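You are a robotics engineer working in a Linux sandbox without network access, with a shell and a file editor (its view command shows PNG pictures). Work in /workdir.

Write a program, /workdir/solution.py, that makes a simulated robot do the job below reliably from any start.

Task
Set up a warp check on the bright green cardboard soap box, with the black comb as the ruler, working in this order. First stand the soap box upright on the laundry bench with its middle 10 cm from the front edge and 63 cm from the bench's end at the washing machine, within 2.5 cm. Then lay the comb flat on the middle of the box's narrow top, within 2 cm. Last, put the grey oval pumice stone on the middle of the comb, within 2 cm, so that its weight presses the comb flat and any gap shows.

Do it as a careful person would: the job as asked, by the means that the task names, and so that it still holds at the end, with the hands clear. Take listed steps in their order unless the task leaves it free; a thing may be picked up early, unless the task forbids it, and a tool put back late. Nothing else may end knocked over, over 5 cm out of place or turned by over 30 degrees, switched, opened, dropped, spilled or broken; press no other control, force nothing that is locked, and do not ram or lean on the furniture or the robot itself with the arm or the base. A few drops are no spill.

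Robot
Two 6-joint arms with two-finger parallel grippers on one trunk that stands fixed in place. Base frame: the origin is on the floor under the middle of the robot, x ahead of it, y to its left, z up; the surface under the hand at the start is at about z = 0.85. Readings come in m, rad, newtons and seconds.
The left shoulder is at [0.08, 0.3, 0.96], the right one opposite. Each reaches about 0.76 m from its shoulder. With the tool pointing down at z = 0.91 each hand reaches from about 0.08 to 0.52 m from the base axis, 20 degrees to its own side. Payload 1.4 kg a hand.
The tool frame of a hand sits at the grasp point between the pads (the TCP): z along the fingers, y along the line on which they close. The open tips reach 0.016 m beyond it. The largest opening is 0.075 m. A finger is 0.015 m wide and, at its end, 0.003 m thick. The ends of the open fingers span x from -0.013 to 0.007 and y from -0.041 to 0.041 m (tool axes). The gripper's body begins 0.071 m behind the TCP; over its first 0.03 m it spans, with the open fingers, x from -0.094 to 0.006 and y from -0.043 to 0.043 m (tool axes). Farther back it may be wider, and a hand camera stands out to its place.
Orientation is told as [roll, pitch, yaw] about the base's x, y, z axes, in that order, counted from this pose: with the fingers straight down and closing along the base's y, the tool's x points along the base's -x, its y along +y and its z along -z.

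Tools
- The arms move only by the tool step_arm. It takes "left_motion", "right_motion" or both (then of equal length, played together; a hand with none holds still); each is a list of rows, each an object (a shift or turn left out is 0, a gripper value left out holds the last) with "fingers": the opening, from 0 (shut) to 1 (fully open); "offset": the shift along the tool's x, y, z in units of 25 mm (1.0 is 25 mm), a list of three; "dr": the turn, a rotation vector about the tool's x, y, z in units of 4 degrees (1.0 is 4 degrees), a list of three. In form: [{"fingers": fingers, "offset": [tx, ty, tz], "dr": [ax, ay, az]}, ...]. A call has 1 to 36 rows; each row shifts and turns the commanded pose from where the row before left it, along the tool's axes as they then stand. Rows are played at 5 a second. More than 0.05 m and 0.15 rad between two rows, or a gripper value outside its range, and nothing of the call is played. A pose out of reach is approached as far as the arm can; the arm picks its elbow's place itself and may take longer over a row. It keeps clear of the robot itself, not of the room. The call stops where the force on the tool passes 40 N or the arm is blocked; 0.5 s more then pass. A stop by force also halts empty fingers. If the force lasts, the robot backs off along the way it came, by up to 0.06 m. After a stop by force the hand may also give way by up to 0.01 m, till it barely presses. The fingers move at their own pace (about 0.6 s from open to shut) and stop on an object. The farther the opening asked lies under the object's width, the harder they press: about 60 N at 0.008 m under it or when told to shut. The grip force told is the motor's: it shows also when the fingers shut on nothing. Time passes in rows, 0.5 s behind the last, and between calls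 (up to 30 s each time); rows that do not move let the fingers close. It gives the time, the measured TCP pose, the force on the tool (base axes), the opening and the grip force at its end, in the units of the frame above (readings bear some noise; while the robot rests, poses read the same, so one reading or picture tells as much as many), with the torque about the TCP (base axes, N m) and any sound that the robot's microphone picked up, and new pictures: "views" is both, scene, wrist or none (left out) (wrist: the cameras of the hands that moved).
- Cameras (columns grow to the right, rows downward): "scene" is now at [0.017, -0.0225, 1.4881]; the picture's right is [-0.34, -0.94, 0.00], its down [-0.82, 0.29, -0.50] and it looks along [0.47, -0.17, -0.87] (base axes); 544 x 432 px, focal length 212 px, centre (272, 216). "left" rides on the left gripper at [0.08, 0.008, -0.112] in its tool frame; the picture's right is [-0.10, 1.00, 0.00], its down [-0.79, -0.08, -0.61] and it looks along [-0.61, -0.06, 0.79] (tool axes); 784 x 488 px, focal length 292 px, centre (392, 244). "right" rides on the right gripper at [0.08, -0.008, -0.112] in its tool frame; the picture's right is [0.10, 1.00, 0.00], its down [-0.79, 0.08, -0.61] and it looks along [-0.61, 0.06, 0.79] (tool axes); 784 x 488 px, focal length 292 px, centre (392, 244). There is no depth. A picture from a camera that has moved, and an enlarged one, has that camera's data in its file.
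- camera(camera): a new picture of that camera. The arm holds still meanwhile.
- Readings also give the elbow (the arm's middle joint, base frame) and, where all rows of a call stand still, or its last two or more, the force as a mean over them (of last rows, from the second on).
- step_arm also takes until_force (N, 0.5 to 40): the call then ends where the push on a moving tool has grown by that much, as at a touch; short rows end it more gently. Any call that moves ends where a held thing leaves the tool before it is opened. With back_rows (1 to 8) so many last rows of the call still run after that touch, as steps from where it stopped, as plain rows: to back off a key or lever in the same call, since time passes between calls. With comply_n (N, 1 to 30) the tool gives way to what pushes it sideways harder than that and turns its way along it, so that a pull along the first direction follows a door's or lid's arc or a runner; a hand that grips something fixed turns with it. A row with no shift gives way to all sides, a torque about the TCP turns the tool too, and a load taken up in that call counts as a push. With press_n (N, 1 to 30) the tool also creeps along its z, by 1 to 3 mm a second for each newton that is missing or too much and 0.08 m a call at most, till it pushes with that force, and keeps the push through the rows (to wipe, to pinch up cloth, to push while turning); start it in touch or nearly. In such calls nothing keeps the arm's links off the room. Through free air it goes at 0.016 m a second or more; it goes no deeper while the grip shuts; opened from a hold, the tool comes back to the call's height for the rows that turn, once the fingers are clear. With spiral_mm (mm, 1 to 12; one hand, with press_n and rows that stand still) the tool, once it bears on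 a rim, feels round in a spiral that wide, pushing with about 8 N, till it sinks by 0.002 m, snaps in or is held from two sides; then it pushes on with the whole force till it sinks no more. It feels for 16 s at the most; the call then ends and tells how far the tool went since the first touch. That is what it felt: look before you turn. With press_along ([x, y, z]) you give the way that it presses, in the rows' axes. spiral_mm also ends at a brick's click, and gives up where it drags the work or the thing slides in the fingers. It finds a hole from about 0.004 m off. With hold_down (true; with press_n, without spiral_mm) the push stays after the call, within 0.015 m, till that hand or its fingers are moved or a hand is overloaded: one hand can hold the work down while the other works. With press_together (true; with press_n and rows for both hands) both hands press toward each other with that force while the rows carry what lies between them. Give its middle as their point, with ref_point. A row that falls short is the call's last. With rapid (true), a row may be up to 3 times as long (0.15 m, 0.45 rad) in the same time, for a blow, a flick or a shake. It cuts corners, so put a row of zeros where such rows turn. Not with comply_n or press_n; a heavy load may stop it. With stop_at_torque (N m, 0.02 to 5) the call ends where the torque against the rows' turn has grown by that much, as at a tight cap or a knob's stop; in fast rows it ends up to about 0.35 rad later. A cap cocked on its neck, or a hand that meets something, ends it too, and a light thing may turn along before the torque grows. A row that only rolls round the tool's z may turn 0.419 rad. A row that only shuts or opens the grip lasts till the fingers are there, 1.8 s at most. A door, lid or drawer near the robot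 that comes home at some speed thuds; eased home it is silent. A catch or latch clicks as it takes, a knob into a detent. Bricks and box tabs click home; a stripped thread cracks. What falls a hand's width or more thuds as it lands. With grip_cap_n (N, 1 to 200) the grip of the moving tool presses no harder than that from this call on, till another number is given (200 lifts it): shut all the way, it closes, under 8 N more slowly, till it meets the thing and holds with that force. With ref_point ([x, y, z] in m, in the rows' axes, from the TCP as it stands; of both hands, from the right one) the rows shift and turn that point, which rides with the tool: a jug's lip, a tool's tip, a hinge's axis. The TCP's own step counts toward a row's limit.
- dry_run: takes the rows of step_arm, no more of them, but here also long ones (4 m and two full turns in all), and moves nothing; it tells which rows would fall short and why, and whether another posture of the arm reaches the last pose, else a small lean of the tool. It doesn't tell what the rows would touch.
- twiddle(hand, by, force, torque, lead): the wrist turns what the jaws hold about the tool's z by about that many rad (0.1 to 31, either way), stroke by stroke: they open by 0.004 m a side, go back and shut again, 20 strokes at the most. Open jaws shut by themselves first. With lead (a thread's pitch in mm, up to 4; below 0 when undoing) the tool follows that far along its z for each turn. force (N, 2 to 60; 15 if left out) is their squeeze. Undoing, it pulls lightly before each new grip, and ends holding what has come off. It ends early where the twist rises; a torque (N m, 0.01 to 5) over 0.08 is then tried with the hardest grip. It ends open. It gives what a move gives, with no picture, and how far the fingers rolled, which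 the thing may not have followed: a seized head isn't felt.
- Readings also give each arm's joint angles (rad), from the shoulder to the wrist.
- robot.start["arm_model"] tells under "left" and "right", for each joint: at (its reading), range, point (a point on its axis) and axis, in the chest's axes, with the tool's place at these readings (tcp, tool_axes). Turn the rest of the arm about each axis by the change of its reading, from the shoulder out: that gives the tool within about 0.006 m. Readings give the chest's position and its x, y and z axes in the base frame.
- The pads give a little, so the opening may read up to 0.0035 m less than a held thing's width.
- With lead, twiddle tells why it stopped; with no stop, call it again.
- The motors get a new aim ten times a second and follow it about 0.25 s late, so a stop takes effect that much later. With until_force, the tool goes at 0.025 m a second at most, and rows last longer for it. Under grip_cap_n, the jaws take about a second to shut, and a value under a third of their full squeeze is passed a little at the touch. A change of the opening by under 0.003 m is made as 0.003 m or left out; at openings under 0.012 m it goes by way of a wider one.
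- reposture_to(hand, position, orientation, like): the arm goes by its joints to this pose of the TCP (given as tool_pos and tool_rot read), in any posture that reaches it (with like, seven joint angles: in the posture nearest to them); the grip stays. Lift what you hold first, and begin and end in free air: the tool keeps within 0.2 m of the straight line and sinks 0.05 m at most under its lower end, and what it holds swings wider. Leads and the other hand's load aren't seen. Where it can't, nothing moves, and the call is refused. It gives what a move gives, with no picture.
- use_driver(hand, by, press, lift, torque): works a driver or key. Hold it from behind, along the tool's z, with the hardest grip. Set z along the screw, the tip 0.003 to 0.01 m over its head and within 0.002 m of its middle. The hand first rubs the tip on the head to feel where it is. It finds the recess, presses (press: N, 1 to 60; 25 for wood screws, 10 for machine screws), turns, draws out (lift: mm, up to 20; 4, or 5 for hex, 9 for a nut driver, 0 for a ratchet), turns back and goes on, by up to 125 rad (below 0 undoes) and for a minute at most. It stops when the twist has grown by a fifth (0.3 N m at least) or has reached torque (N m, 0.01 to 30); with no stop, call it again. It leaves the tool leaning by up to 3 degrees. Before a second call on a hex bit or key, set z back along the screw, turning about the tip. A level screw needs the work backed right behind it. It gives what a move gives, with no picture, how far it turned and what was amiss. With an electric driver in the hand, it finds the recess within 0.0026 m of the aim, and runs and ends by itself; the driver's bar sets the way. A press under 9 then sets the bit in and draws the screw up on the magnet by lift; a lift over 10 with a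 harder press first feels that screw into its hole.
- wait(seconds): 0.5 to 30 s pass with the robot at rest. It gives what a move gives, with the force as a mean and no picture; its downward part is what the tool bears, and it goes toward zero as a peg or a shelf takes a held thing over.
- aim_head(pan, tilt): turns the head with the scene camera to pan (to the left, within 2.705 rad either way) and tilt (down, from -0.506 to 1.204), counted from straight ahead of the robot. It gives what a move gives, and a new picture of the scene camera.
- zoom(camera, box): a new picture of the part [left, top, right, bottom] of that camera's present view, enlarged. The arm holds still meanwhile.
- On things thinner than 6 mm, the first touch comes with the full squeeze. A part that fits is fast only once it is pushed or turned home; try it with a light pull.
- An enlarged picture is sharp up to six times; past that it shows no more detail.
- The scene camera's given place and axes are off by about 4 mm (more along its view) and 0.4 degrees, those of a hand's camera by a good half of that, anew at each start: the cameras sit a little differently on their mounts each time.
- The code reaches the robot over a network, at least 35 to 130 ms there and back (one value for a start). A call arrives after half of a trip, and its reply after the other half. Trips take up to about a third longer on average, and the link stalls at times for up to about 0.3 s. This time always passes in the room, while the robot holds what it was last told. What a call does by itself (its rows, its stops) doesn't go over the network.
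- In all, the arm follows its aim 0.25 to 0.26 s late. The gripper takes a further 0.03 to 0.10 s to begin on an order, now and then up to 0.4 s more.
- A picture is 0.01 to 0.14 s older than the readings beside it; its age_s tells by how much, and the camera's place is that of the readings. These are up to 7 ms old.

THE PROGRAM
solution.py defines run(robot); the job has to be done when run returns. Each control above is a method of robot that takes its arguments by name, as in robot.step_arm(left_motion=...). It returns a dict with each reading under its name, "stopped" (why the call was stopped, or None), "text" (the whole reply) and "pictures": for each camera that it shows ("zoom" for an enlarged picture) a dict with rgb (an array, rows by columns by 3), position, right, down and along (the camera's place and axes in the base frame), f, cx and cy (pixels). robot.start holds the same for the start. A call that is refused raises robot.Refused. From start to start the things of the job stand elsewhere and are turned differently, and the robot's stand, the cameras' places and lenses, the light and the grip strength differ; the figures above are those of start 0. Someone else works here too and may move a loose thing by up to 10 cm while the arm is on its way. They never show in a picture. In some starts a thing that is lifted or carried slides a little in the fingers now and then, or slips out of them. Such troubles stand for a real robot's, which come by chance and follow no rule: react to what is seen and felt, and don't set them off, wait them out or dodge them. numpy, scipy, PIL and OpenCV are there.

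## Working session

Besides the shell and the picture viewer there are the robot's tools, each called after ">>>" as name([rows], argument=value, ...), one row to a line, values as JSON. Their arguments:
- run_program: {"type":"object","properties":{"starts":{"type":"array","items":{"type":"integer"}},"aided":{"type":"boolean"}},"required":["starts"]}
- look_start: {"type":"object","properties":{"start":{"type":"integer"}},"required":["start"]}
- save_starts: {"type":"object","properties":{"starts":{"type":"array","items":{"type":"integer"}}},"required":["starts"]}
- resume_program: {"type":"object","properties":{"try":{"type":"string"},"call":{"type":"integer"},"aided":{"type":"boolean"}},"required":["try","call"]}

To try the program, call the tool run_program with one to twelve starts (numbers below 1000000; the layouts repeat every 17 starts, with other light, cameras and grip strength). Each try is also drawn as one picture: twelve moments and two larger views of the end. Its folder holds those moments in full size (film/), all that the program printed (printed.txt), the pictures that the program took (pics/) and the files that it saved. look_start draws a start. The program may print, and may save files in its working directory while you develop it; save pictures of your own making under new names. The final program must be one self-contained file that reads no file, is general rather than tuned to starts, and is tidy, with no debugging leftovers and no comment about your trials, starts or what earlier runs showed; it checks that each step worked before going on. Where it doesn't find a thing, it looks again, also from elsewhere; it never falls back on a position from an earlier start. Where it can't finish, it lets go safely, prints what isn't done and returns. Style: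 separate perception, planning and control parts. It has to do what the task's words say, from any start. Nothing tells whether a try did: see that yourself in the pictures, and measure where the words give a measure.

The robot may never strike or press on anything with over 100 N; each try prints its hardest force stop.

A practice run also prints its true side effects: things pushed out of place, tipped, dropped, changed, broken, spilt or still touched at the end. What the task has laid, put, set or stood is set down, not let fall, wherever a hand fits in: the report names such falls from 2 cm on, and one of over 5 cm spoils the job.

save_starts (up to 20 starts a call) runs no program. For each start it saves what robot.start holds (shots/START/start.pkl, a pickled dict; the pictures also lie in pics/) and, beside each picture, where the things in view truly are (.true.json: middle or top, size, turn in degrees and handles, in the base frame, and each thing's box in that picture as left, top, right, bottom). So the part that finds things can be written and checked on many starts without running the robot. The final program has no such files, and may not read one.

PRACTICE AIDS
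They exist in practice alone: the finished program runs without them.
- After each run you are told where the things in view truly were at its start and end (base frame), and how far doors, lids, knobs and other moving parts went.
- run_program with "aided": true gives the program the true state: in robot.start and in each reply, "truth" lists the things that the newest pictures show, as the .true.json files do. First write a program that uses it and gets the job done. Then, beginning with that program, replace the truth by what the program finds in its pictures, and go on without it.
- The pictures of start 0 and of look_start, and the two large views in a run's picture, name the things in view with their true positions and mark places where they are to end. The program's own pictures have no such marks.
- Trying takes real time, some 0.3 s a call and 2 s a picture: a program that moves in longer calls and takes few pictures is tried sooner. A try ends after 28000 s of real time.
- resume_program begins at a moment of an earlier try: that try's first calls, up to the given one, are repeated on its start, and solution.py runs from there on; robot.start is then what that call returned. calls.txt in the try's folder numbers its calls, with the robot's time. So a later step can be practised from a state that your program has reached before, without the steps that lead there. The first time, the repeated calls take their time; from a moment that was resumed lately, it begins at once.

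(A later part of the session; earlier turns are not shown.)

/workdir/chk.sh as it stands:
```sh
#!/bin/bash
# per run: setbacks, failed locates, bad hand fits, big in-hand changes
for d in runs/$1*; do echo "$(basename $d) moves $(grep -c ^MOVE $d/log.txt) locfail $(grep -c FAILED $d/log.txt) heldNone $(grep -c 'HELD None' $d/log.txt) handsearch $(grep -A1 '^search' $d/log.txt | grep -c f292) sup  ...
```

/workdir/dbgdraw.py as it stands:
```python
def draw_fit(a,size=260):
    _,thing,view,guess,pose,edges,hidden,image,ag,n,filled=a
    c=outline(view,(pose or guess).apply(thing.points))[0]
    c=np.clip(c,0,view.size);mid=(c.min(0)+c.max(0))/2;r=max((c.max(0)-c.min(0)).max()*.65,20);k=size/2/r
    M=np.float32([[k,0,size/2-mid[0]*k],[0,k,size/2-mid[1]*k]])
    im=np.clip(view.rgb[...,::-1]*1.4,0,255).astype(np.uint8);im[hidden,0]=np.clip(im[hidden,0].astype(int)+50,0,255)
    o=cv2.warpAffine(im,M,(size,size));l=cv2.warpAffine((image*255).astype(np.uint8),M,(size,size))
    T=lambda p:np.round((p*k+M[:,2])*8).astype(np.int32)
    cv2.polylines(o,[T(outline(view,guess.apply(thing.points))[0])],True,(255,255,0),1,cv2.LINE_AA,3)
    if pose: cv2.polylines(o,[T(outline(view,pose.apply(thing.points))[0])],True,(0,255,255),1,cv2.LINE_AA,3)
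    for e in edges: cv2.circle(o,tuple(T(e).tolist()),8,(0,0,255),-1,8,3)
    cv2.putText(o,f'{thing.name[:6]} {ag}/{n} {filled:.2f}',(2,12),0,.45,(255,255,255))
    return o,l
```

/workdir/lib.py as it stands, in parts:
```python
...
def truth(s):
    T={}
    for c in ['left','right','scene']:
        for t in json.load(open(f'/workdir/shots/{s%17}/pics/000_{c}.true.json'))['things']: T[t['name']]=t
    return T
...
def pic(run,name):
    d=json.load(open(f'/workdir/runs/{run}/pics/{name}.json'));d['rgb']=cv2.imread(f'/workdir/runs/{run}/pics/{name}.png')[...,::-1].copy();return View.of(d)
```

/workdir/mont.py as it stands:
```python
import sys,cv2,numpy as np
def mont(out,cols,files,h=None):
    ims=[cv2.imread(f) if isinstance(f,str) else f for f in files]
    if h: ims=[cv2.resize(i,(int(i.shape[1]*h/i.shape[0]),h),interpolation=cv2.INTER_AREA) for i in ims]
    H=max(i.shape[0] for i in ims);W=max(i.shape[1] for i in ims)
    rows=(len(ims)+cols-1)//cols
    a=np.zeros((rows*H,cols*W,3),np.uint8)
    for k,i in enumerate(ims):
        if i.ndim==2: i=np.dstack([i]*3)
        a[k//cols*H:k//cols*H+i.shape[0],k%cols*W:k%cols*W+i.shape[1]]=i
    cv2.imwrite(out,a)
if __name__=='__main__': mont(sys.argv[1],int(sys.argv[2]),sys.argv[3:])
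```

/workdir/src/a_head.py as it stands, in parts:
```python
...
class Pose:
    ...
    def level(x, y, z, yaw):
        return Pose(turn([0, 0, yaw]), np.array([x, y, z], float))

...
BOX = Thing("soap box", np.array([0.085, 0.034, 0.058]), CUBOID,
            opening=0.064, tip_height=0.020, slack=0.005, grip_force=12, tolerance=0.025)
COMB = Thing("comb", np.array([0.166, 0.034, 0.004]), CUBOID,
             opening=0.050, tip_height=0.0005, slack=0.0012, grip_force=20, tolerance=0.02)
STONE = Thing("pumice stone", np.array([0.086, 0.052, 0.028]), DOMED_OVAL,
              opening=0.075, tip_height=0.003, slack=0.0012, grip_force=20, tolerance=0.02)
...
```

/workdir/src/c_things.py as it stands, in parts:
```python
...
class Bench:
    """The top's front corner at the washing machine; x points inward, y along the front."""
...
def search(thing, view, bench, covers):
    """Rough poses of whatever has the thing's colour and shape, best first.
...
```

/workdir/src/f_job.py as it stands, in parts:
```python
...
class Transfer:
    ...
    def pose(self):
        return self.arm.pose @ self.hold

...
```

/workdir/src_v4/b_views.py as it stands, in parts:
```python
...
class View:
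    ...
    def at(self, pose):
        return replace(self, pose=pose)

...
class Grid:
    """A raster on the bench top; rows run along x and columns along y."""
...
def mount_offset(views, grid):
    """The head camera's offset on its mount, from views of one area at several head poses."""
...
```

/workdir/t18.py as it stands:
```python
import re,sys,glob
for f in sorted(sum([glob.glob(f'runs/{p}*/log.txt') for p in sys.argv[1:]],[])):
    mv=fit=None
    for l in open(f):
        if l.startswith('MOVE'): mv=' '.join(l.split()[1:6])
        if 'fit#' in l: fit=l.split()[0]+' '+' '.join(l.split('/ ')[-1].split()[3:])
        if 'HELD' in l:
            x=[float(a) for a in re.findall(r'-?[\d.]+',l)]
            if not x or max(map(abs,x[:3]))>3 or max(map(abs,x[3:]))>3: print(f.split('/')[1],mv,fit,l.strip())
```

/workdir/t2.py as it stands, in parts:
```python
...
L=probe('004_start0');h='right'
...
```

```bash
cd /workdir; ./chk.sh 016; for r in 61 0 5 8 13; do echo == $r; grep -E "^MOVE|PRINT" runs/016_start$r/log.txt | cut -c1-150; done
```

```text
016_start0 moves 11 locfail 0 heldNone 0 handsearch 0 sup 0.96 0.89 1.0  rel 3.1 2.0 0.6 1.4 0.6 1.2 -0.5 1.0 
016_start13 moves 5 locfail 0 heldNone 0 handsearch 0 sup 0.97 1.0  rel 3.3 1.5 0.4 1.5 
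016_start3 moves 6 locfail 0 heldNone 0 handsearch 0 sup 0.96 1.0  rel -0.2 1.7 0.4 1.4 
016_start5 moves 10 locfail 0 heldNone 0 handsearch 0 sup 0.98 0.93 1.0  rel -0.1 1.2 0.6 0.8 -0.8 0.0 0.6 1.7 1.1 
016_start61 moves 12 locfail 0 heldNone 0 handsearch 1 sup 0.92 0.94 1.0  rel 4.7 -0.0 0.2 2.4 -0.7 -0.2 1.1 0.8 1.4 
016_start8 moves 11 locfail 0 heldNone 0 handsearch 12 sup 0.95 0.94 1.0  rel 1.2 3.5 0.4 1.6 0.6 1.2 1.1 0.6 1.3 
016_start0 right soap box tilt 22 fit#17 82/82 0.98 L1.00 HELD 6.3 -0.1 17.5 / 0.0 -0.1 -0.0
016_start0 right soap box tilt 22 fit#19 60/94 0.93 L0.57 HELD 7.1 -0.1 15.9 / -0.0 0.0 0.0
016_start0 right soap box tilt 22 fit#92 83/83 0.97 L1.00 HELD 0.2 0.0 4.2 / -0.0 -0.5 0.0
016_start0 right soap box tilt 22 fit#118 81/86 0.97 L0.91 HELD 6.8 -0.0 18.3 / -0.0 0.0 0.0
016_start61 right soap box tilt 29 fit#12 79/82 0.98 L0.95 HELD 5.6 -0.1 11.6 / 0.0 -0.1 -0.0
016_start61 right soap box tilt 29 fit#14 67/93 0.92 L0.63 HELD 8.5 -0.1 15.1 / 0.0 -0.1 -0.0
== 61
MOVE right soap box tilt 29 to [0.401, -0.096, 0.879] y-0.0 merit -0.2
MOVE right comb tilt 22 to [0.4034, -0.0907, 0.91] y0.8 merit 0.0
MOVE left pumice stone tilt 22 to [0.374, 0.044, 0.864] y-0.0 merit 0.0
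MOVE right pumice stone tilt 22 to [0.4026, -0.0906, 0.926] y0.6 merit 0.0
PRINT Looking again: TEST DROP ('pumice', 0.06).
MOVE right comb tilt 22 to [0.414, -0.196, 0.852] y-0.0 merit -2.9
MOVE right soap box tilt 22 to [0.3735, 0.044, 0.879] y-0.0 merit -3.3
MOVE left pumice stone tilt 29 to [0.474, 0.124, 0.864] y-0.0 merit -1.2
PRINT Looking again: the left arm stopped: stopped in row 8 (left hand): the held thing left the tool; the commanded pose is now the measured one.
MOVE left pumice stone tilt 22 to [0.474, 0.124, 0.864] y-0.0 merit -1.1
PRINT Looking again: the left arm stopped: stopped in row 5 (left hand): the held thing left the tool; the commanded pose is now the measured one.
MOVE right pumice stone tilt 22 to [0.374, -0.276, 0.864] y-0.0 merit -1.2
MOVE right soap box tilt 22 to [0.401, -0.096, 0.879] y-0.0 merit 0.0
MOVE right comb tilt 22 to [0.4001, -0.0966, 0.91] y0.2 merit 0.0
MOVE right pumice stone tilt 22 to [0.3997, -0.096, 0.926] y-0.1 merit -0.2
PRINT The warp check is set up.
== 0
MOVE right soap box tilt 42 to [0.451, -0.146, 0.879] y-0.0 merit -1.1
PRINT Looking again: the soap box is no longer where it was.
MOVE right soap box tilt 22 to [0.451, -0.146, 0.879] y-0.0 merit 0.0
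MOVE right comb tilt 22 to [0.4524, -0.137, 0.91] y0.7 merit 0.0
MOVE left pumice stone tilt 22 to [0.424, -0.006, 0.864] y-0.0 merit 0.0
PRINT Looking again: the left arm stopped: stopped in row 7 (left hand): the held thing left the tool; the commanded pose is now the measured one.
MOVE right pumice stone tilt 22 to [0.4523, -0.1361, 0.926] y0.2 merit 0.0
PRINT Looking again: TEST DROP ('pumice', 0.055).
MOVE right comb tilt 22 to [0.464, -0.246, 0.852] y-0.0 merit -2.9
MOVE right soap box tilt 22 to [0.4735, -0.006, 0.879] y-0.0 merit -3.2
MOVE right pumice stone tilt 29 to [0.424, -0.326, 0.864] y-0.0 merit -1.6
MOVE right soap box tilt 22 to [0.451, -0.146, 0.879] y-0.0 merit 0.0
MOVE right comb tilt 22 to [0.4508, -0.1458, 0.91] y0.4 merit 0.0
MOVE right pumice stone tilt 22 to [0.4503, -0.1464, 0.926] y-0.4 merit -0.2
PRINT The warp check is set up.
== 5
MOVE right soap box tilt 22 to [0.448, -0.144, 0.879] y-0.0 merit 0.0
MOVE right comb tilt 22 to [0.4464, -0.1452, 0.91] y0.0 merit 0.0
MOVE left pumice stone tilt 22 to [0.421, -0.004, 0.864] y-0.0 merit 0.0
MOVE right pumice stone tilt 22 to [0.4447, -0.1442, 0.926] y0.0 merit 0.0
PRINT Looking again: TEST DROP ('pumice', 0.05).
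MOVE right comb tilt 22 to [0.461, -0.244, 0.852] y-0.0 merit -2.9
MOVE right soap box tilt 22 to [0.4705, -0.004, 0.879] y-0.0 merit -3.3
MOVE right pumice stone tilt 22 to [0.421, -0.324, 0.864] y-0.0 merit -1.3
MOVE right soap box tilt 22 to [0.448, -0.144, 0.879] y-0.0 merit 0.0
MOVE right comb tilt 22 to [0.4465, -0.1455, 0.91] y-0.1 merit 0.0
MOVE right pumice stone tilt 22 to [0.4462, -0.1447, 0.926] y-0.4 merit -0.2
PRINT The warp check is set up.
== 8
MOVE right soap box tilt 36 to [0.499, -0.148, 0.879] y-0.0 merit -0.7
MOVE right comb tilt 22 to [0.498, -0.1477, 0.91] y0.3 merit 0.0
PRINT Looking again: the comb is no longer where it was.
MOVE right comb tilt 22 to [0.498, -0.1477, 0.91] y0.3 merit -0.2
MOVE left pumice stone tilt 22 to [0.472, -0.008, 0.864] y-0.0 merit 0.0
MOVE right pumice stone tilt 22 to [0.4978, -0.1472, 0.926] y0.3 merit 0.0
PRINT Looking again: TEST DROP ('pumice', 0.06).
MOVE right comb tilt 22 to [0.512, -0.248, 0.852] y-0.0 merit -2.9
MOVE right soap box tilt 22 to [0.5215, -0.328, 0.879] y-0.0 merit -3.2
MOVE right pumice stone tilt 22 to [0.472, -0.008, 0.864] y-0.0 merit -0.6
MOVE right soap box tilt 22 to [0.499, -0.148, 0.879] y-0.0 merit 0.0
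MOVE right comb tilt 22 to [0.4977, -0.1479, 0.91] y-0.1 merit -0.2
MOVE right pumice stone tilt 22 to [0.4971, -0.1471, 0.926] y-0.5 merit -0.2
PRINT The warp check is set up.
== 13
MOVE right soap box tilt 36 to [0.495, -0.145, 0.879] y-0.0 merit -0.7
MOVE right comb tilt 22 to [0.4938, -0.1462, 0.91] y-0.2 merit 0.0
MOVE left pumice stone tilt 22 to [0.468, -0.005, 0.864] y-0.0 merit 0.0
MOVE right pumice stone tilt 22 to [0.4933, -0.1454, 0.926] y-0.4 merit 0.0
PRINT Looking again: TEST DROP ('pumice', 0.058).
MOVE right pumice stone tilt 15 to [0.4932, -0.1453, 0.926] y-0.4 merit -2.0
PRINT The warp check is set up.
```

```bash
cd /workdir && grep -nE "^MOVE|WORLD|^search|BAD|PRINT" runs/016_start8/log.txt | cut -c1-190 | sed -n 14,80p; echo; grep -nE "^MOVE|WORLD|^search|BAD|PRINT" runs/016_start61/log.txt | cut -c1-190 | sed -n 10,60p; cat fv.py
```

```text
84:search comb [0.78, 0.64]
86:   fit#25 comb f1190 8.8 -2.7 0.0 / 0.0 0.0 -4.7 55/120 0.77 L0.46 BAD
88:WORLD pumi [0.5033, 0.2136, 0.864] y0.2 miss inf; comb [0.553, -0.3045, 0.852] y1.1 miss inf; soap [0.498, -0.1477, 0.879] y0.3 miss 1.0; 9
89:MOVE right comb tilt 22 to [0.498, -0.1477, 0.91] y0.3 merit -0.2
143:   fit#42 soap box f1339 0.2 0.7 0.0 / 0.0 0.0 -1.0 77/120 0.35 L0.45 BAD
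144:   fit#43 soap box f1339 0.6 0.3 0.0 / 0.0 0.0 -0.9 79/120 0.35 L0.43 BAD
145:search soap box []
149:search soap box []
150:   fit#44 soap box f292 0.9 0.5 0.0 / 0.0 0.0 -0.2 49/81 0.35 L0.56 BAD
151:   fit#45 soap box f292 1.2 0.1 0.0 / 0.0 0.0 -0.2 49/81 0.35 L0.56 BAD
155:search soap box []
156:   fit#46 soap box f292 2.4 -0.0 0.0 / 0.0 0.0 0.8 60/118 0.37 L0.44 BAD
157:   fit#47 soap box f292 2.7 -0.4 0.0 / 0.0 0.0 0.8 60/117 0.37 L0.44 BAD
161:search soap box [0.69]
165:WORLD pumi [0.5033, 0.2136, 0.864] y0.0 miss inf; comb [0.4977, -0.1473, 0.91] y0.3 miss 0.9; soap [0.4986, -0.1472, 0.879] y1.5 miss 0.9; 9
166:MOVE left pumice stone tilt 22 to [0.472, -0.008, 0.864] y-0.0 merit 0.0
211:   fit#63 soap box f1339 -0.3 0.2 0.0 / 0.0 0.0 -2.1 79/120 0.35 L0.43 BAD
212:   fit#64 soap box f1339 0.6 0.3 0.0 / 0.0 0.0 -0.9 83/120 0.35 L0.46 BAD
213:search soap box []
217:search soap box []
218:   fit#65 soap box f292 0.8 -0.3 0.0 / 0.0 0.0 -1.7 49/83 0.33 L0.54 BAD
219:   fit#66 soap box f292 1.7 -0.2 0.0 / 0.0 0.0 -0.6 49/83 0.33 L0.54 BAD
223:search soap box []
224:   fit#67 soap box f292 2.1 -0.5 0.0 / 0.0 0.0 -0.5 58/117 0.35 L0.40 BAD
225:   fit#68 soap box f292 3.0 -0.4 0.0 / 0.0 0.0 0.6 59/117 0.35 L0.40 BAD
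229:search soap box [0.7]
233:WORLD pumi [0.4721, -0.008, 0.864] y0.1 miss inf; comb [0.4978, -0.1473, 0.91] y0.3 miss 0.9; soap [0.4986, -0.1471, 0.879] y1.4 miss 1.0; 9
234:MOVE right pumice stone tilt 22 to [0.4978, -0.1472, 0.926] y0.3 merit 0.0
263:PRINT Looking again: TEST DROP ('pumice', 0.06).
265:   fit#79 pumice stone f1339 8.4 -11.1 0.0 / 0.0 0.0 -2.3 11/120 0.05 L0.03 BAD
266:search pumice stone [0.75, 0.62, 0.62]
269:   fit#82 soap box f1209 0.0 0.0 0.0 / 0.0 0.0 0.0 0/56 0.00 L0.02 BAD
271:   fit#84 soap box f1209 0.0 0.0 0.0 / 0.0 0.0 0.0 0/56 0.00 L0.02 BAD
273:   fit#86 soap box f1339 -0.4 0.1 0.0 / 0.0 0.0 -2.1 76/120 0.33 L0.45 BAD
274:   fit#87 soap box f1339 0.5 0.4 0.0 / 0.0 0.0 -1.1 73/120 0.33 L0.39 BAD
275:search soap box []
279:search soap box []
280:   fit#88 soap box f292 -0.1 -0.1 0.0 / 0.0 0.0 -1.1 50/80 0.35 L0.59 BAD
281:   fit#89 soap box f292 0.7 0.1 0.0 / 0.0 0.0 0.1 50/80 0.35 L0.59 BAD
285:search soap box []
286:   fit#90 soap box f292 1.8 -0.6 0.0 / 0.0 0.0 -0.3 62/120 0.40 L0.46 BAD
287:   fit#91 soap box f292 2.7 -0.4 0.0 / 0.0 0.0 0.9 62/120 0.40 L0.46 BAD
291:search soap box [0.69]
295:WORLD pumi [0.4942, -0.0817, 0.864] y7.0 miss inf; comb [0.4977, -0.1474, 0.91] y0.3 miss 0.8; soap [0.4985, -0.1472, 0.879] y1.3 miss 0.9; 9
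296:MOVE right comb tilt 22 to [0.512, -0.248, 0.852] y-0.0 merit -2.9
349:WORLD pumi [0.4942, -0.0814, 0.864] y6.9 miss inf; comb [0.5108, -0.2487, 0.852] y0.5 miss inf; soap [0.498, -0.1478, 0.879] y0.2 miss 1.0; 10
350:MOVE right soap box tilt 22 to [0.5215, -0.328, 0.879] y-0.0 merit -3.2
393:WORLD pumi [0.4945, -0.0837, 0.864] y1.0 miss inf; comb [0.5109, -0.2488, 0.852] y0.4 miss inf; soap [0.5201, -0.3279, 0.879] y-0.5 miss 181.1; 9
394:MOVE right pumice stone tilt 22 to [0.472, -0.008, 0.864] y-0.0 merit -0.6
437:WORLD pumi [0.4712, -0.0093, 0.864] y0.2 miss inf; comb [0.5108, -0.2488, 0.852] y0.4 miss inf; soap [0.5202, -0.3279, 0.879] y-0.4 miss 181.2; 9
438:MOVE right soap box tilt 22 to [0.499, -0.148, 0.879] y-0.0 merit 0.0
482:WORLD pumi [0.4712, -0.0093, 0.864] y-0.1 miss inf; comb [0.5107, -0.2487, 0.852] y0.4 miss inf; soap [0.4977, -0.1479, 0.879] y-0.1 miss 1.3; 10
483:MOVE right comb tilt 22 to [0.4977, -0.1479, 0.91] y-0.1 merit -0.2
529:   fit#162 soap box f1339 0.2 0.8 0.0 / 0.0 0.0 -0.8 88/120 0.37 L0.66 BAD
530:   fit#163 soap box f1339 1.3 -0.2 0.0 / 0.0 0.0 -0.5 78/120 0.39 L0.40 BAD
531:search soap box []
535:search soap box []
536:   fit#164 soap box f292 0.7 0.3 0.0 / 0.0 0.0 0.2 56/79 0.38 L0.67 BAD
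537:   fit#165 soap box f292 1.4 -0.7 0.0 / 0.0 0.0 0.6 56/79 0.38 L0.67 BAD
541:search soap box []
542:   fit#166 soap box f292 1.9 -0.0 0.0 / 0.0 0.0 0.7 59/111 0.39 L0.47 BAD
543:   fit#167 soap box f292 2.5 -1.0 0.0 / 0.0 0.0 1.0 60/112 0.39 L0.47 BAD
547:search soap box [0.77, 0.83]
551:   fit#171 soap box f292 1.9 8.3 0.0 / 0.0 0.0 14.0 32/81 0.77 L0.15 BAD
552:WORLD pumi [0.4711, -0.0092, 0.864] y0.0 miss inf; comb [0.4971, -0.147, 0.91] y-0.5 miss 1.2; soap [0.4983, -0.1472, 0.879] y1.3 miss 1.0; 9
553:MOVE right pumice stone tilt 22 to [0.4971, -0.1471, 0.926] y-0.5 merit -0.2
607:WORLD pumi [0.5004, -0.1485, 0.926] y-0.3 miss 3.2; comb [0.4975, -0.1471, 0.91] y-0.6 miss 3.5; soap [0.499, -0.1503, 0.879] y-4.9 miss 2.3; 9

78:MOVE right comb tilt 22 to [0.4034, -0.0907, 0.91] y0.8 merit 0.0
124:WORLD pumi [0.3816, 0.1312, 0.864] y0.3 miss inf; comb [0.4025, -0.0912, 0.91] y0.6 miss 1.9; soap [0.404, -0.0901, 0.879] y0.2 miss 6.6; 9
125:MOVE left pumice stone tilt 22 to [0.374, 0.044, 0.864] y-0.0 merit 0.0
170:WORLD pumi [0.3733, 0.0433, 0.864] y0.5 miss inf; comb [0.4026, -0.0912, 0.91] y0.6 miss 1.9; soap [0.404, -0.0901, 0.879] y0.2 miss 6.7; 10
171:MOVE right pumice stone tilt 22 to [0.4026, -0.0906, 0.926] y0.6 merit 0.0
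197:PRINT Looking again: TEST DROP ('pumice', 0.06).
199:   fit#59 pumice stone f1205 9.7 -11.9 0.0 / 0.0 0.0 -4.0 17/120 0.08 L0.03 BAD
200:search pumice stone [0.35, 0.42]
201:   fit#60 pumice stone f1134 -3.7 7.7 0.0 / 0.0 0.0 8.4 66/120 0.62 L0.41 BAD
202:   fit#61 pumice stone f1270 -3.3 1.8 0.0 / 0.0 0.0 -15.9 34/67 0.72 L0.31 BAD
206:search pumice stone [0.49, 0.49, 0.49, 0.4]
207:   fit#62 pumice stone f292 -2.3 -1.2 0.0 / 0.0 0.0 -1.6 53/120 0.05 L0.34 BAD
209:   fit#64 pumice stone f292 -3.6 3.2 0.0 / 0.0 0.0 20.6 38/54 0.43 L0.67 BAD
210:   fit#65 pumice stone f292 -3.7 3.3 0.0 / 0.0 0.0 2.9 39/54 0.43 L0.71 BAD
211:   fit#66 pumice stone f292 7.5 25.1 0.0 / 0.0 0.0 11.9 22/42 0.57 L0.40 BAD
214:WORLD pumi [0.3958, -0.0451, 0.864] y-30.4 miss inf; comb [0.4026, -0.0913, 0.91] y0.7 miss 1.7; soap [0.4039, -0.0902, 0.879] y0.3 miss 6.5; 10
215:MOVE right comb tilt 22 to [0.414, -0.196, 0.852] y-0.0 merit -2.9
266:   fit#83 pumice stone f1254 6.4 -3.1 0.0 / 0.0 0.0 3.5 53/87 0.72 L0.46 BAD
267:search pumice stone [0.89, 0.74]
269:   fit#85 pumice stone f1092 5.9 8.4 0.0 / 0.0 0.0 25.2 86/120 0.72 L0.64 BAD
272:WORLD pumi [0.3804, -0.0453, 0.864] y16.5 miss inf; comb [0.4141, -0.1958, 0.852] y0.7 miss inf; soap [0.4034, -0.0907, 0.879] y0.9 miss 5.9; 10
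273:MOVE right soap box tilt 22 to [0.3735, 0.044, 0.879] y-0.0 merit -3.3
321:WORLD pumi [0.3846, -0.0443, 0.864] y8.6 miss inf; comb [0.4141, -0.1958, 0.852] y0.8 miss inf; soap [0.3715, 0.0435, 0.879] y0.3 miss 142.6; 9
322:MOVE left pumice stone tilt 29 to [0.474, 0.124, 0.864] y-0.0 merit -1.2
344:PRINT Looking again: the left arm stopped: stopped in row 8 (left hand): the held thing left the tool; the commanded pose is now the measured one.
346:   fit#107 pumice stone f1230 -11.4 -15.9 0.0 / 0.0 0.0 1.6 37/120 0.64 L0.19 BAD
347:search pumice stone [0.85, 0.71]
350:   fit#110 soap box f1092 0.0 0.0 0.0 / 0.0 0.0 0.0 0/47 0.00 L0.03 BAD
353:WORLD pumi [0.3777, -0.0734, 0.864] y-2.1 miss inf; comb [0.4141, -0.1958, 0.852] y0.8 miss inf; soap [0.3716, 0.0435, 0.879] y0.3 miss 142.6; 9
354:MOVE left pumice stone tilt 22 to [0.474, 0.124, 0.864] y-0.0 merit -1.1
376:PRINT Looking again: the left arm stopped: stopped in row 5 (left hand): the held thing left the tool; the commanded pose is now the measured one.
381:WORLD pumi [0.3762, -0.0677, 0.864] y-5.1 miss inf; comb [0.4141, -0.1958, 0.852] y0.8 miss inf; soap [0.3716, 0.0435, 0.879] y0.3 miss 142.6; 10
382:MOVE right pumice stone tilt 22 to [0.374, -0.276, 0.864] y-0.0 merit -1.2
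433:WORLD pumi [0.3742, -0.2762, 0.864] y0.3 miss inf; comb [0.4141, -0.1958, 0.852] y0.8 miss inf; soap [0.3716, 0.0435, 0.879] y0.3 miss 142.5; 9
434:MOVE right soap box tilt 22 to [0.401, -0.096, 0.879] y-0.0 merit 0.0
486:WORLD pumi [0.3742, -0.2761, 0.864] y0.0 miss inf; comb [0.4141, -0.1958, 0.852] y0.8 miss inf; soap [0.4001, -0.0966, 0.879] y0.2 miss 1.1; 9
487:MOVE right comb tilt 22 to [0.4001, -0.0966, 0.91] y0.2 merit 0.0
535:WORLD pumi [0.3726, -0.2746, 0.864] y-1.9 miss inf; comb [0.3997, -0.0962, 0.91] y-0.1 miss 0.7; soap [0.4003, -0.0959, 0.879] y-0.4 miss 0.7; 8
536:MOVE right pumice stone tilt 22 to [0.3997, -0.096, 0.926] y-0.1 merit -0.2
582:WORLD pumi [0.4012, -0.0958, 0.926] y-1.2 miss 1.9; comb [0.3993, -0.0963, 0.91] y-0.2 miss 5.8; soap [0.4045, -0.099, 0.879] y-3.1 miss 4.6; 9
583:PRINT The warp check is set up.
from lib import *
F=fits(sys.argv[1]);a=[];b=[]
for k in map(int,sys.argv[2:]):
    r,t=refit(F,k);o,l=draw_fit(t[:11]);cv2.putText(o,str(k),(2,255),0,.5,(255,255,255));a.append(o);b.append(l)
mont('v/a.png',len(a),a+b)
```

```bash
cd /workdir && python3 fv.py 016_start8 42 44 46 162 164 166 && cp v/a.png v/b.png && python3 fv.py 016_start61 60 61 63 83 84 85; cat > t32.py <<'E'
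import glob,re,numpy as np
rows=[]
for f in sorted(glob.glob('runs/01[0-46]_*/log.txt')):
    for l in open(f):
        m=re.search(r'fit#(\d+) soap box f(\d+) (.*) (\d+)/(\d+) ([\d.]+) L([\d.-]+)( BAD)?',l)
        if m: rows.append((f.split('/')[1],int(m[1]),int(m[2]),int(m[4])/max(int(m[5]),48),float(m[6]),float(m[7]),bool(m[8])))
print(len(rows))
import collections
print('outline ok (share>=.55,L>=.3): filled histogram')
print(sorted(collections.Counter(round(r[4]*20)/20 for r in rows if r[3]>=.55 and r[5]>=.3).items()))
print('outline not ok:')
print(sorted(collections.Counter(round(r[4]*20)/20 for r in rows if not(r[3]>=.55 and r[5]>=.3)).items()))
for r in rows:
    if r[3]>=.55 and r[5]>=.3 and r[4]<.46 and r[0]!='016_start8': print(r)
print()
for r in rows:
    if not(r[3]>=.55 and r[5]>=.3) and r[4]>.2 and r[0]!='016_start8': print(r)
print('head, loaded: share hist',sorted(collections.Counter(round(r[3]*20)/20 for r in rows if r[2]>600 and .25<r[4]<.75).items()))
E
python3 t32.py
```

```text
1283
outline ok (share>=.55,L>=.3): filled histogram
[(0.35, 17), (0.4, 28), (0.45, 24), (0.5, 42), (0.55, 38), (0.6, 40), (0.65, 24), (0.7, 2), (0.75, 15), (0.8, 9), (0.85, 1), (0.9, 103), (0.95, 387), (1.0, 457)]
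outline not ok:
[(0.0, 27), (0.05, 3), (0.1, 1), (0.15, 1), (0.3, 8), (0.35, 15), (0.4, 18), (0.45, 4), (0.5, 6), (0.55, 6), (0.6, 2), (0.75, 1), (0.8, 2), (0.85, 1), (0.95, 1)]
('010_start17', 33, 292, 0.6224489795918368, 0.39, 0.61, True)
('010_start17', 34, 292, 0.6224489795918368, 0.39, 0.61, True)
('010_start17', 54, 292, 0.6161616161616161, 0.39, 0.61, True)
('010_start17', 55, 292, 0.6161616161616161, 0.39, 0.61, True)
('010_start20', 33, 1261, 0.6666666666666666, 0.45, 0.41, False)
('010_start20', 47, 1261, 0.6666666666666666, 0.44, 0.41, False)
('010_start25', 32, 1348, 0.6833333333333333, 0.4, 0.54, True)
('010_start25', 33, 1348, 0.6416666666666667, 0.41, 0.45, False)
('010_start25', 39, 1348, 0.6, 0.41, 0.41, False)
('010_start25', 54, 1348, 0.6833333333333333, 0.41, 0.48, False)
('011_start28', 41, 1278, 0.675, 0.45, 0.4, False)
('011_start28', 66, 1266, 0.6166666666666667, 0.45, 0.37, False)
('011_start30', 42, 1284, 0.6583333333333333, 0.39, 0.44, True)
('011_start30', 43, 1279, 0.65, 0.39, 0.4, True)
('011_start30', 44, 292, 0.7088607594936709, 0.35, 0.66, True)
('011_start30', 45, 292, 0.7088607594936709, 0.35, 0.66, True)
('011_start30', 64, 1279, 0.675, 0.39, 0.44, True)
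('011_start30', 65, 1279, 0.6666666666666666, 0.39, 0.41, True)
('011_start30', 66, 292, 0.5581395348837209, 0.34, 0.47, True)
('011_start30', 67, 292, 0.5517241379310345, 0.34, 0.47, True)
('011_start34', 40, 292, 0.55, 0.42, 0.45, False)
('011_start34', 41, 292, 0.55, 0.42, 0.45, False)
('011_start34', 56, 292, 0.5583333333333333, 0.42, 0.45, False)
('011_start34', 57, 292, 0.5583333333333333, 0.42, 0.45, False)
('012_start42', 39, 1316, 0.6416666666666667, 0.4, 0.51, False)
('012_start42', 53, 1316, 0.6583333333333333, 0.41, 0.54, False)
('012_start43', 33, 1276, 0.6666666666666666, 0.45, 0.35, False)
('012_start43', 70, 1288, 0.6333333333333333, 0.45, 0.37, False)
('012_start45', 40, 1256, 0.6333333333333333, 0.43, 0.34, False)
('012_start45', 54, 1270, 0.6416666666666667, 0.44, 0.35, False)
('012_start46', 36, 1277, 0.625, 0.42, 0.37, False)
('012_start46', 49, 1266, 0.6333333333333333, 0.44, 0.42, False)
('012_start48', 56, 1243, 0.7166666666666667, 0.45, 0.58, False)
('012_start49', 51, 292, 0.5631067961165048, 0.39, 0.48, True)
('012_start49', 52, 292, 0.5631067961165048, 0.39, 0.48, True)
('016_start13', 37, 1320, 0.6333333333333333, 0.4, 0.31, False)
('016_start13', 50, 1320, 0.6333333333333333, 0.4, 0.31, True)
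('016_start13', 51, 1325, 0.7166666666666667, 0.42, 0.58, False)
('016_start13', 66, 1325, 0.6916666666666667, 0.41, 0.57, False)
('016_start5', 37, 1267, 0.6333333333333333, 0.45, 0.32, False)
('016_start5', 50, 1267, 0.6333333333333333, 0.44, 0.32, False)

('010_start17', 31, 1272, 0.6333333333333333, 0.49, 0.29, True)
('010_start17', 32, 1261, 0.6416666666666667, 0.49, 0.29, True)
('010_start17', 35, 292, 0.48, 0.38, 0.44, True)
('010_start17', 36, 292, 0.48, 0.38, 0.44, True)
('010_start17', 52, 1261, 0.625, 0.5, 0.29, True)
('010_start17', 53, 1261, 0.6333333333333333, 0.49, 0.29, True)
('010_start17', 56, 292, 0.47474747474747475, 0.41, 0.43, True)
('010_start17', 57, 292, 0.48484848484848486, 0.41, 0.43, True)
('010_start19', 17, 292, 0.5194805194805194, 0.86, 0.47, True)
('010_start22', 5, 1306, 0.3333333333333333, 0.41, 0.21, True)
('010_start26', 36, 1272, 0.5833333333333334, 0.41, 0.28, True)
('011_start28', 6, 1423, 0.7, 0.93, 0.04, True)
('011_start28', 8, 292, 0.4024390243902439, 0.78, 0.25, True)
('011_start30', 5, 1279, 0.3333333333333333, 0.41, 0.22, True)
('011_start30', 46, 292, 0.5169491525423728, 0.35, 0.37, True)
('011_start30', 47, 292, 0.5169491525423728, 0.35, 0.37, True)
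('011_start30', 68, 292, 0.5166666666666667, 0.39, 0.44, True)
('011_start30', 69, 292, 0.5166666666666667, 0.39, 0.44, True)
('011_start33', 6, 292, 0.2916666666666667, 0.44, 0.04, True)
('011_start33', 9, 1322, 0.3416666666666667, 0.49, 0.03, True)
('011_start34', 7, 292, 0.125, 0.42, 0.04, True)
('011_start34', 10, 1386, 0.425, 0.61, 0.03, True)
('011_start34', 38, 1271, 0.45, 0.34, 0.36, True)
('011_start34', 39, 1283, 0.44166666666666665, 0.34, 0.36, True)
('011_start34', 54, 1271, 0.45, 0.35, 0.36, True)
('011_start34', 55, 1283, 0.44166666666666665, 0.34, 0.36, True)
('011_start34', 71, 1271, 0.5384615384615384, 0.39, 0.5, True)
('011_start34', 72, 1283, 0.5384615384615384, 0.41, 0.5, True)
('012_start45', 7, 292, 0.3, 0.82, 0.05, True)
('012_start45', 10, 1270, 0.225, 0.37, 0.07, True)
('012_start49', 49, 1285, 0.5916666666666667, 0.46, 0.29, True)
('012_start49', 50, 1285, 0.6, 0.45, 0.29, True)
('012_start50', 61, 1262, 0.7368421052631579, 0.62, 0.27, True)
('013_start16', 5, 1310, 0.3333333333333333, 0.41, 0.21, True)
('014_start1', 51, 1218, 0.43333333333333335, 0.54, 0.36, True)
('014_start1', 52, 1218, 0.44166666666666665, 0.55, 0.37, True)
('014_start1', 53, 292, 0.38461538461538464, 0.31, 0.35, True)
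('014_start1', 54, 292, 0.38461538461538464, 0.31, 0.35, True)
('014_start1', 55, 292, 0.39325842696629215, 0.3, 0.35, True)
('014_start1', 56, 292, 0.39325842696629215, 0.29, 0.35, True)
('014_start1', 74, 1218, 0.44166666666666665, 0.53, 0.37, True)
('014_start1', 75, 1218, 0.44166666666666665, 0.55, 0.37, True)
('014_start1', 76, 292, 0.41836734693877553, 0.34, 0.39, True)
('014_start1', 77, 292, 0.41836734693877553, 0.34, 0.39, True)
('014_start1', 78, 292, 0.3888888888888889, 0.28, 0.36, True)
('014_start1', 79, 292, 0.3888888888888889, 0.28, 0.36, True)
('014_start1', 93, 1218, 0.44166666666666665, 0.53, 0.37, True)
('014_start1', 94, 1218, 0.43333333333333335, 0.55, 0.36, True)
('014_start1', 95, 292, 0.3978494623655914, 0.33, 0.37, True)
('014_start1', 96, 292, 0.3978494623655914, 0.33, 0.37, True)
('014_start1', 97, 292, 0.39325842696629215, 0.3, 0.36, True)
('014_start1', 98, 292, 0.39325842696629215, 0.3, 0.36, True)
('016_start13', 65, 1320, 0.625, 0.41, 0.28, True)
('016_start5', 36, 1279, 0.6333333333333333, 0.49, 0.29, True)
('016_start5', 61, 1267, 0.5666666666666667, 0.45, 0.28, True)
head, loaded: share hist [(0.2, 1), (0.35, 4), (0.4, 1), (0.45, 10), (0.55, 3), (0.6, 25), (0.65, 70), (0.7, 35), (0.75, 24), (0.8, 19), (0.85, 13), (0.9, 4)]
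```

View /workdir/v/b.png

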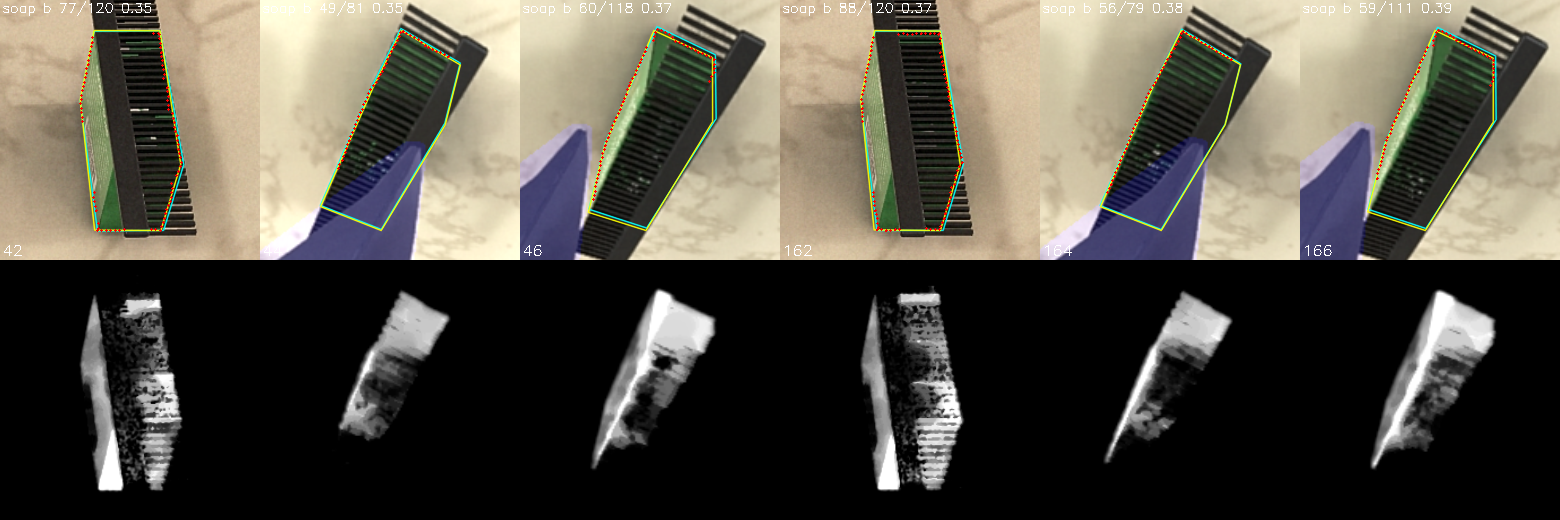

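View /workdir/v/a.png

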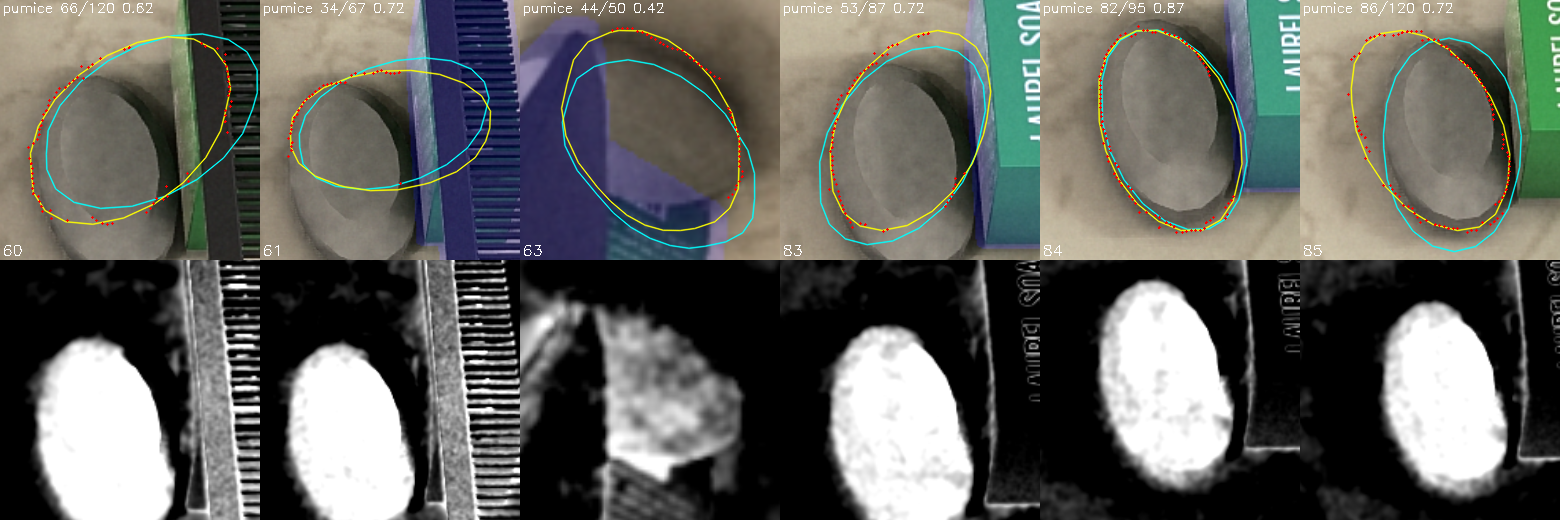

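```bash
cd /workdir && head -5 runs/016_start8/log.txt | cut -c1-200; grep -n '"head"\|head' dbgtail.py | head; cat > t33.py <<'E'
from lib import *
import re
# collect (run, overview picture, head offset, world poses) from the debug runs
D=[]
for d in sorted(glob.glob('runs/0[01][0-9]_start*')):
    run=d.split('/')[1]
    if int(run[:3])<9 or not glob.glob(d+'/log.txt'): continue
    W=[]
    for l in open(d+'/log.txt'):
        if l.startswith('WORLD'):
            W.append({m[0]:([float(x) for x in m[1].split(',')],float(m[2])) for m in re.findall(r'(\w+) \[([^\]]*)\] y([-\d.]+)',l)})
    zs=sorted(glob.glob(d+'/pics/*_zoom.json'));names=[z.split('/')[-1][:-5] for z in zs]
    fs=[json.load(open(z))['f'] for z in zs]
    f0=fs[9];ov=[n for n,f in zip(names[9:],fs[9:]) if abs(f-f0)<1e-6]
    if len(ov)!=len(W): print(run,len(ov),len(W),f0);continue
    off=mount_offset([pic(run,n) for n in names[:4]],Grid(0.3,0.72,-0.3,0.12))
    T=truth(int(run.split('start')[1]))['laundry bench']['top']
    D+=[(run,n,(off.R,off.p),w,T) for n,w in zip(ov,W)]
pickle.dump(D,open('/tmp/ov.pkl','wb'));print(len(D))
E
timeout 550 python3 t33.py
```

```text
  play r t2.2 n8 at [0.3978, -0.3009, 0.9595] lag -0.8 0.0 -5.3 / 0.0 0.8 0.0 F[1.0, -0.4, -1.3] w0.075 g0.1 
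  play l t4.4 n8 at [0.3998, 0.2973, 0.9601] lag 0.0 -0.2 -5.8 / 0.0 0.6 -0.1 F[0.8, -0.4, -0.2] w0.075 g0.0 
  play r t8.3 n17 at [0.0868, -0.5191, 0.9852] lag 0.4 -0.8 0.2 / 0.2 0.1 0.3 F[1.2, -3.5, 2.4] w0.075 g0.0 
  play l t12.3 n17 at [0.0879, 0.5202, 0.9857] lag 1.5 1.7 0.7 / -0.3 0.3 -0.7 F[0.8, 2.7, 0.9] w0.075 g0.1 
head -0.3 -3.1 -3.0 / -0.4 0.3 0.3
21:    elif k=='head': _w('head',_md(IDENTITY.step_to(a[0])))
381
```

```bash
cd /workdir && cat > t34.py <<'E'
from lib import *
D=pickle.load(open('/tmp/ov.pkl','rb'))
key={'pumi':STONE,'comb':COMB,'soap':BOX}
names=sys.argv[1].split(',');res=[]
for run,n,off,w,T in D:
    v=pic(run,n);v=v.at(v.pose@Pose(*off));bench=Bench(Pose.level(T[0]-.37,T[1]-.775,.85,0))
    for k in names:
        if k not in w: continue
        p,yaw=w[k]
        if k=='soap' and 'comb' in w and w['comb'][0][2]>.9: continue
        gs=search(key[k],v,bench,())[:4]
        e=[(np.linalg.norm(g.p-p)*1000,abs((np.degrees(g.yaw)-yaw+90)%180-90)) for g in gs]
        ok=[i for i,(d,a) in enumerate(e) if d<18 and a<22]
        b=min(e,default=(999,0))
        res.append((k,p[2]>.9,bool(ok),b[0],b[1],len(gs)))
        if not ok and '-q' not in sys.argv: print(run,n,k,p,yaw,np.round(e).tolist())
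for k in names:
  for r in (False,True):
    x=np.array([t[2:] for t in res if t[0]==k and t[1]==r],float)
    if len(x): print(k,'raised' if r else 'bench',len(x),'ok',x[:,0].sum(),'err mm p50/p95',np.percentile(x[:,1],(50,95)).round(1),'deg',np.percentile(x[:,2],(50,95)).round(1),'n',x[:,3].mean().round(1))
E
(timeout 550 python3 t34.py pumi > /tmp/a1.txt & timeout 550 python3 t34.py comb,soap > /tmp/a2.txt; wait); cut -c1-170 /tmp/a1.txt | tail -50;  cut -c1-170 /tmp/a2.txt | tail -40
```

```text
009_start11 021_zoom pumi [0.5815, 0.2867, 0.864] 0.2 [[4.0, 24.0], [89.0, 24.0]]
009_start11 050_zoom pumi [0.5815, 0.2868, 0.864] -0.4 [[3.0, 24.0], [88.0, 30.0]]
009_start13 021_zoom pumi [0.5661, 0.2818, 0.864] -0.4 [[3.0, 24.0], [87.0, 36.0], [87.0, 12.0], [87.0, 72.0]]
009_start13 055_zoom pumi [0.5662, 0.2817, 0.864] 0.0 [[3.0, 24.0], [87.0, 42.0], [87.0, 18.0], [87.0, 72.0]]
009_start13 082_zoom pumi [0.5661, 0.2817, 0.864] -0.3 [[3.0, 24.0], [87.0, 42.0], [87.0, 12.0], [87.0, 72.0]]
010_start24 139_zoom pumi [0.4729, 0.3258, 0.864] 0.0 [[4.0, 24.0], [84.0, 36.0], [84.0, 78.0]]
011_start28 092_zoom pumi [0.5834, 0.2883, 0.864] 0.4 [[3.0, 24.0], [89.0, 18.0]]
011_start32 078_zoom pumi [0.4384, 0.3815, 0.864] 0.3 [[4.0, 24.0], [83.0, 24.0], [83.0, 30.0]]
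012_start45 061_zoom pumi [0.5852, 0.2883, 0.864] 0.1 [[2.0, 24.0], [88.0, 24.0]]
012_start49 021_zoom pumi [0.439, 0.3806, 0.864] 0.3 [[4.0, 30.0], [83.0, 42.0], [83.0, 48.0], [83.0, 66.0]]
012_start49 051_zoom pumi [0.439, 0.3806, 0.864] 0.3 [[5.0, 24.0], [83.0, 48.0], [83.0, 30.0], [83.0, 42.0]]
012_start49 077_zoom pumi [0.439, 0.3806, 0.864] 0.2 [[4.0, 30.0], [83.0, 42.0], [83.0, 66.0]]
016_start0 129_zoom pumi [0.4387, -0.0942, 0.864] 0.8 [[69.0, 49.0], [29.0, 73.0], [29.0, 29.0]]
016_start13 021_zoom pumi [0.5661, 0.2816, 0.864] 0.3 [[4.0, 24.0], [87.0, 36.0], [87.0, 12.0], [87.0, 72.0]]
016_start13 050_zoom pumi [0.5662, 0.2815, 0.864] 0.0 [[4.0, 24.0], [87.0, 12.0], [87.0, 78.0]]
016_start13 075_zoom pumi [0.5662, 0.2815, 0.864] -0.1 [[4.0, 24.0], [88.0, 24.0]]
016_start61 116_zoom pumi [0.3958, -0.0451, 0.864] -30.4 [[67.0, 24.0], [23.0, 36.0]]
016_start8 051_zoom pumi [0.5033, 0.2136, 0.864] 0.2 [[2.0, 24.0], [80.0, 18.0]]
016_start8 186_zoom pumi [0.4942, -0.0814, 0.864] 6.9 [[2.0, 25.0], [78.0, 19.0]]
pumi bench 319 ok 300.0 err mm p50/p95 [2.4 4. ] deg [ 6.3 23.7] n 2.6
pumi raised 62 ok 62.0 err mm p50/p95 [3.  7.7] deg [ 5.5 11.7] n 2.1
012_start40 123_zoom comb [0.4454, -0.149, 0.91] 0.1 []
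012_start41 085_zoom comb [0.4002, -0.0963, 0.91] -0.5 [[83.0, 6.0]]
012_start41 105_zoom comb [0.4, -0.0968, 0.91] -0.6 []
012_start42 134_zoom comb [0.4969, -0.1457, 0.91] -0.7 []
012_start43 161_zoom comb [0.4433, -0.1474, 0.91] 1.1 []
012_start44 099_zoom comb [0.4018, -0.0968, 0.91] -0.2 []
012_start45 021_zoom soap [0.5443, -0.038, 0.879] -0.6 [[27.0, 1.0]]
012_start45 136_zoom comb [0.4457, -0.146, 0.91] -0.2 []
012_start46 126_zoom comb [0.4971, -0.1966, 0.91] -0.1 []
012_start47 131_zoom comb [0.5009, -0.1474, 0.91] -0.8 []
012_start48 140_zoom comb [0.4458, -0.1961, 0.91] -0.2 []
012_start49 132_zoom comb [0.4477, -0.0952, 0.91] -0.1 []
012_start50 124_zoom comb [0.4477, -0.1496, 0.91] -0.5 []
012_start51 123_zoom comb [0.4491, -0.1456, 0.91] -0.2 []
013_start1 137_zoom comb [0.4428, -0.1957, 0.91] -0.2 []
013_start10 112_zoom comb [0.3986, -0.0963, 0.91] 0.3 []
013_start16 021_zoom comb [0.4494, -0.3364, 0.852] -0.0 [[19.0, 6.0], [69.0, 6.0]]
013_start16 050_zoom comb [0.4496, -0.3364, 0.852] 0.0 [[19.0, 6.0], [69.0, 6.0]]
013_start16 123_zoom comb [0.4461, -0.1467, 0.91] -0.7 []
013_start2 126_zoom comb [0.3982, -0.1464, 0.91] -0.1 []
013_start3 133_zoom comb [0.448, -0.1463, 0.91] -0.4 []
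013_start7 099_zoom comb [0.3988, -0.0931, 0.91] -0.6 []
014_start1 202_zoom comb [0.4453, -0.1965, 0.91] -0.4 []
014_start10 147_zoom comb [0.3985, -0.0974, 0.91] 0.2 []
014_start16 021_zoom comb [0.4497, -0.3377, 0.852] 0.1 [[19.0, 0.0], [69.0, 6.0]]
014_start16 034_zoom comb [0.4497, -0.3377, 0.852] 0.1 [[19.0, 0.0], [69.0, 6.0]]
014_start16 060_zoom comb [0.4496, -0.3378, 0.852] 0.0 [[19.0, 0.0], [70.0, 6.0]]
014_start16 157_zoom comb [0.4447, -0.1433, 0.91] 1.4 []
014_start2 152_zoom comb [0.3989, -0.1467, 0.91] -0.5 []
014_start3 143_zoom comb [0.4494, -0.1452, 0.91] 0.2 []
014_start7 241_zoom comb [0.3962, -0.0935, 0.91] 0.3 []
016_start0 257_zoom comb [0.4503, -0.1479, 0.91] -0.6 []
016_start13 148_zoom comb [0.4932, -0.145, 0.91] -0.4 []
016_start3 161_zoom comb [0.4475, -0.1455, 0.91] -0.3 []
016_start5 249_zoom comb [0.4462, -0.1446, 0.91] -0.5 []
016_start61 286_zoom comb [0.3993, -0.0963, 0.91] -0.2 []
016_start8 293_zoom comb [0.4975, -0.1471, 0.91] -0.6 []
comb bench 174 ok 167.0 err mm p50/p95 [ 1.9 13.3] deg [0.1 5.5] n 2.0
comb raised 207 ok 143.0 err mm p50/p95 [  2.6 999. ] deg [0.2 0.9] n 1.4
soap bench 174 ok 169.0 err mm p50/p95 [4.4 7.3] deg [0.3 1.2] n 1.1
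```

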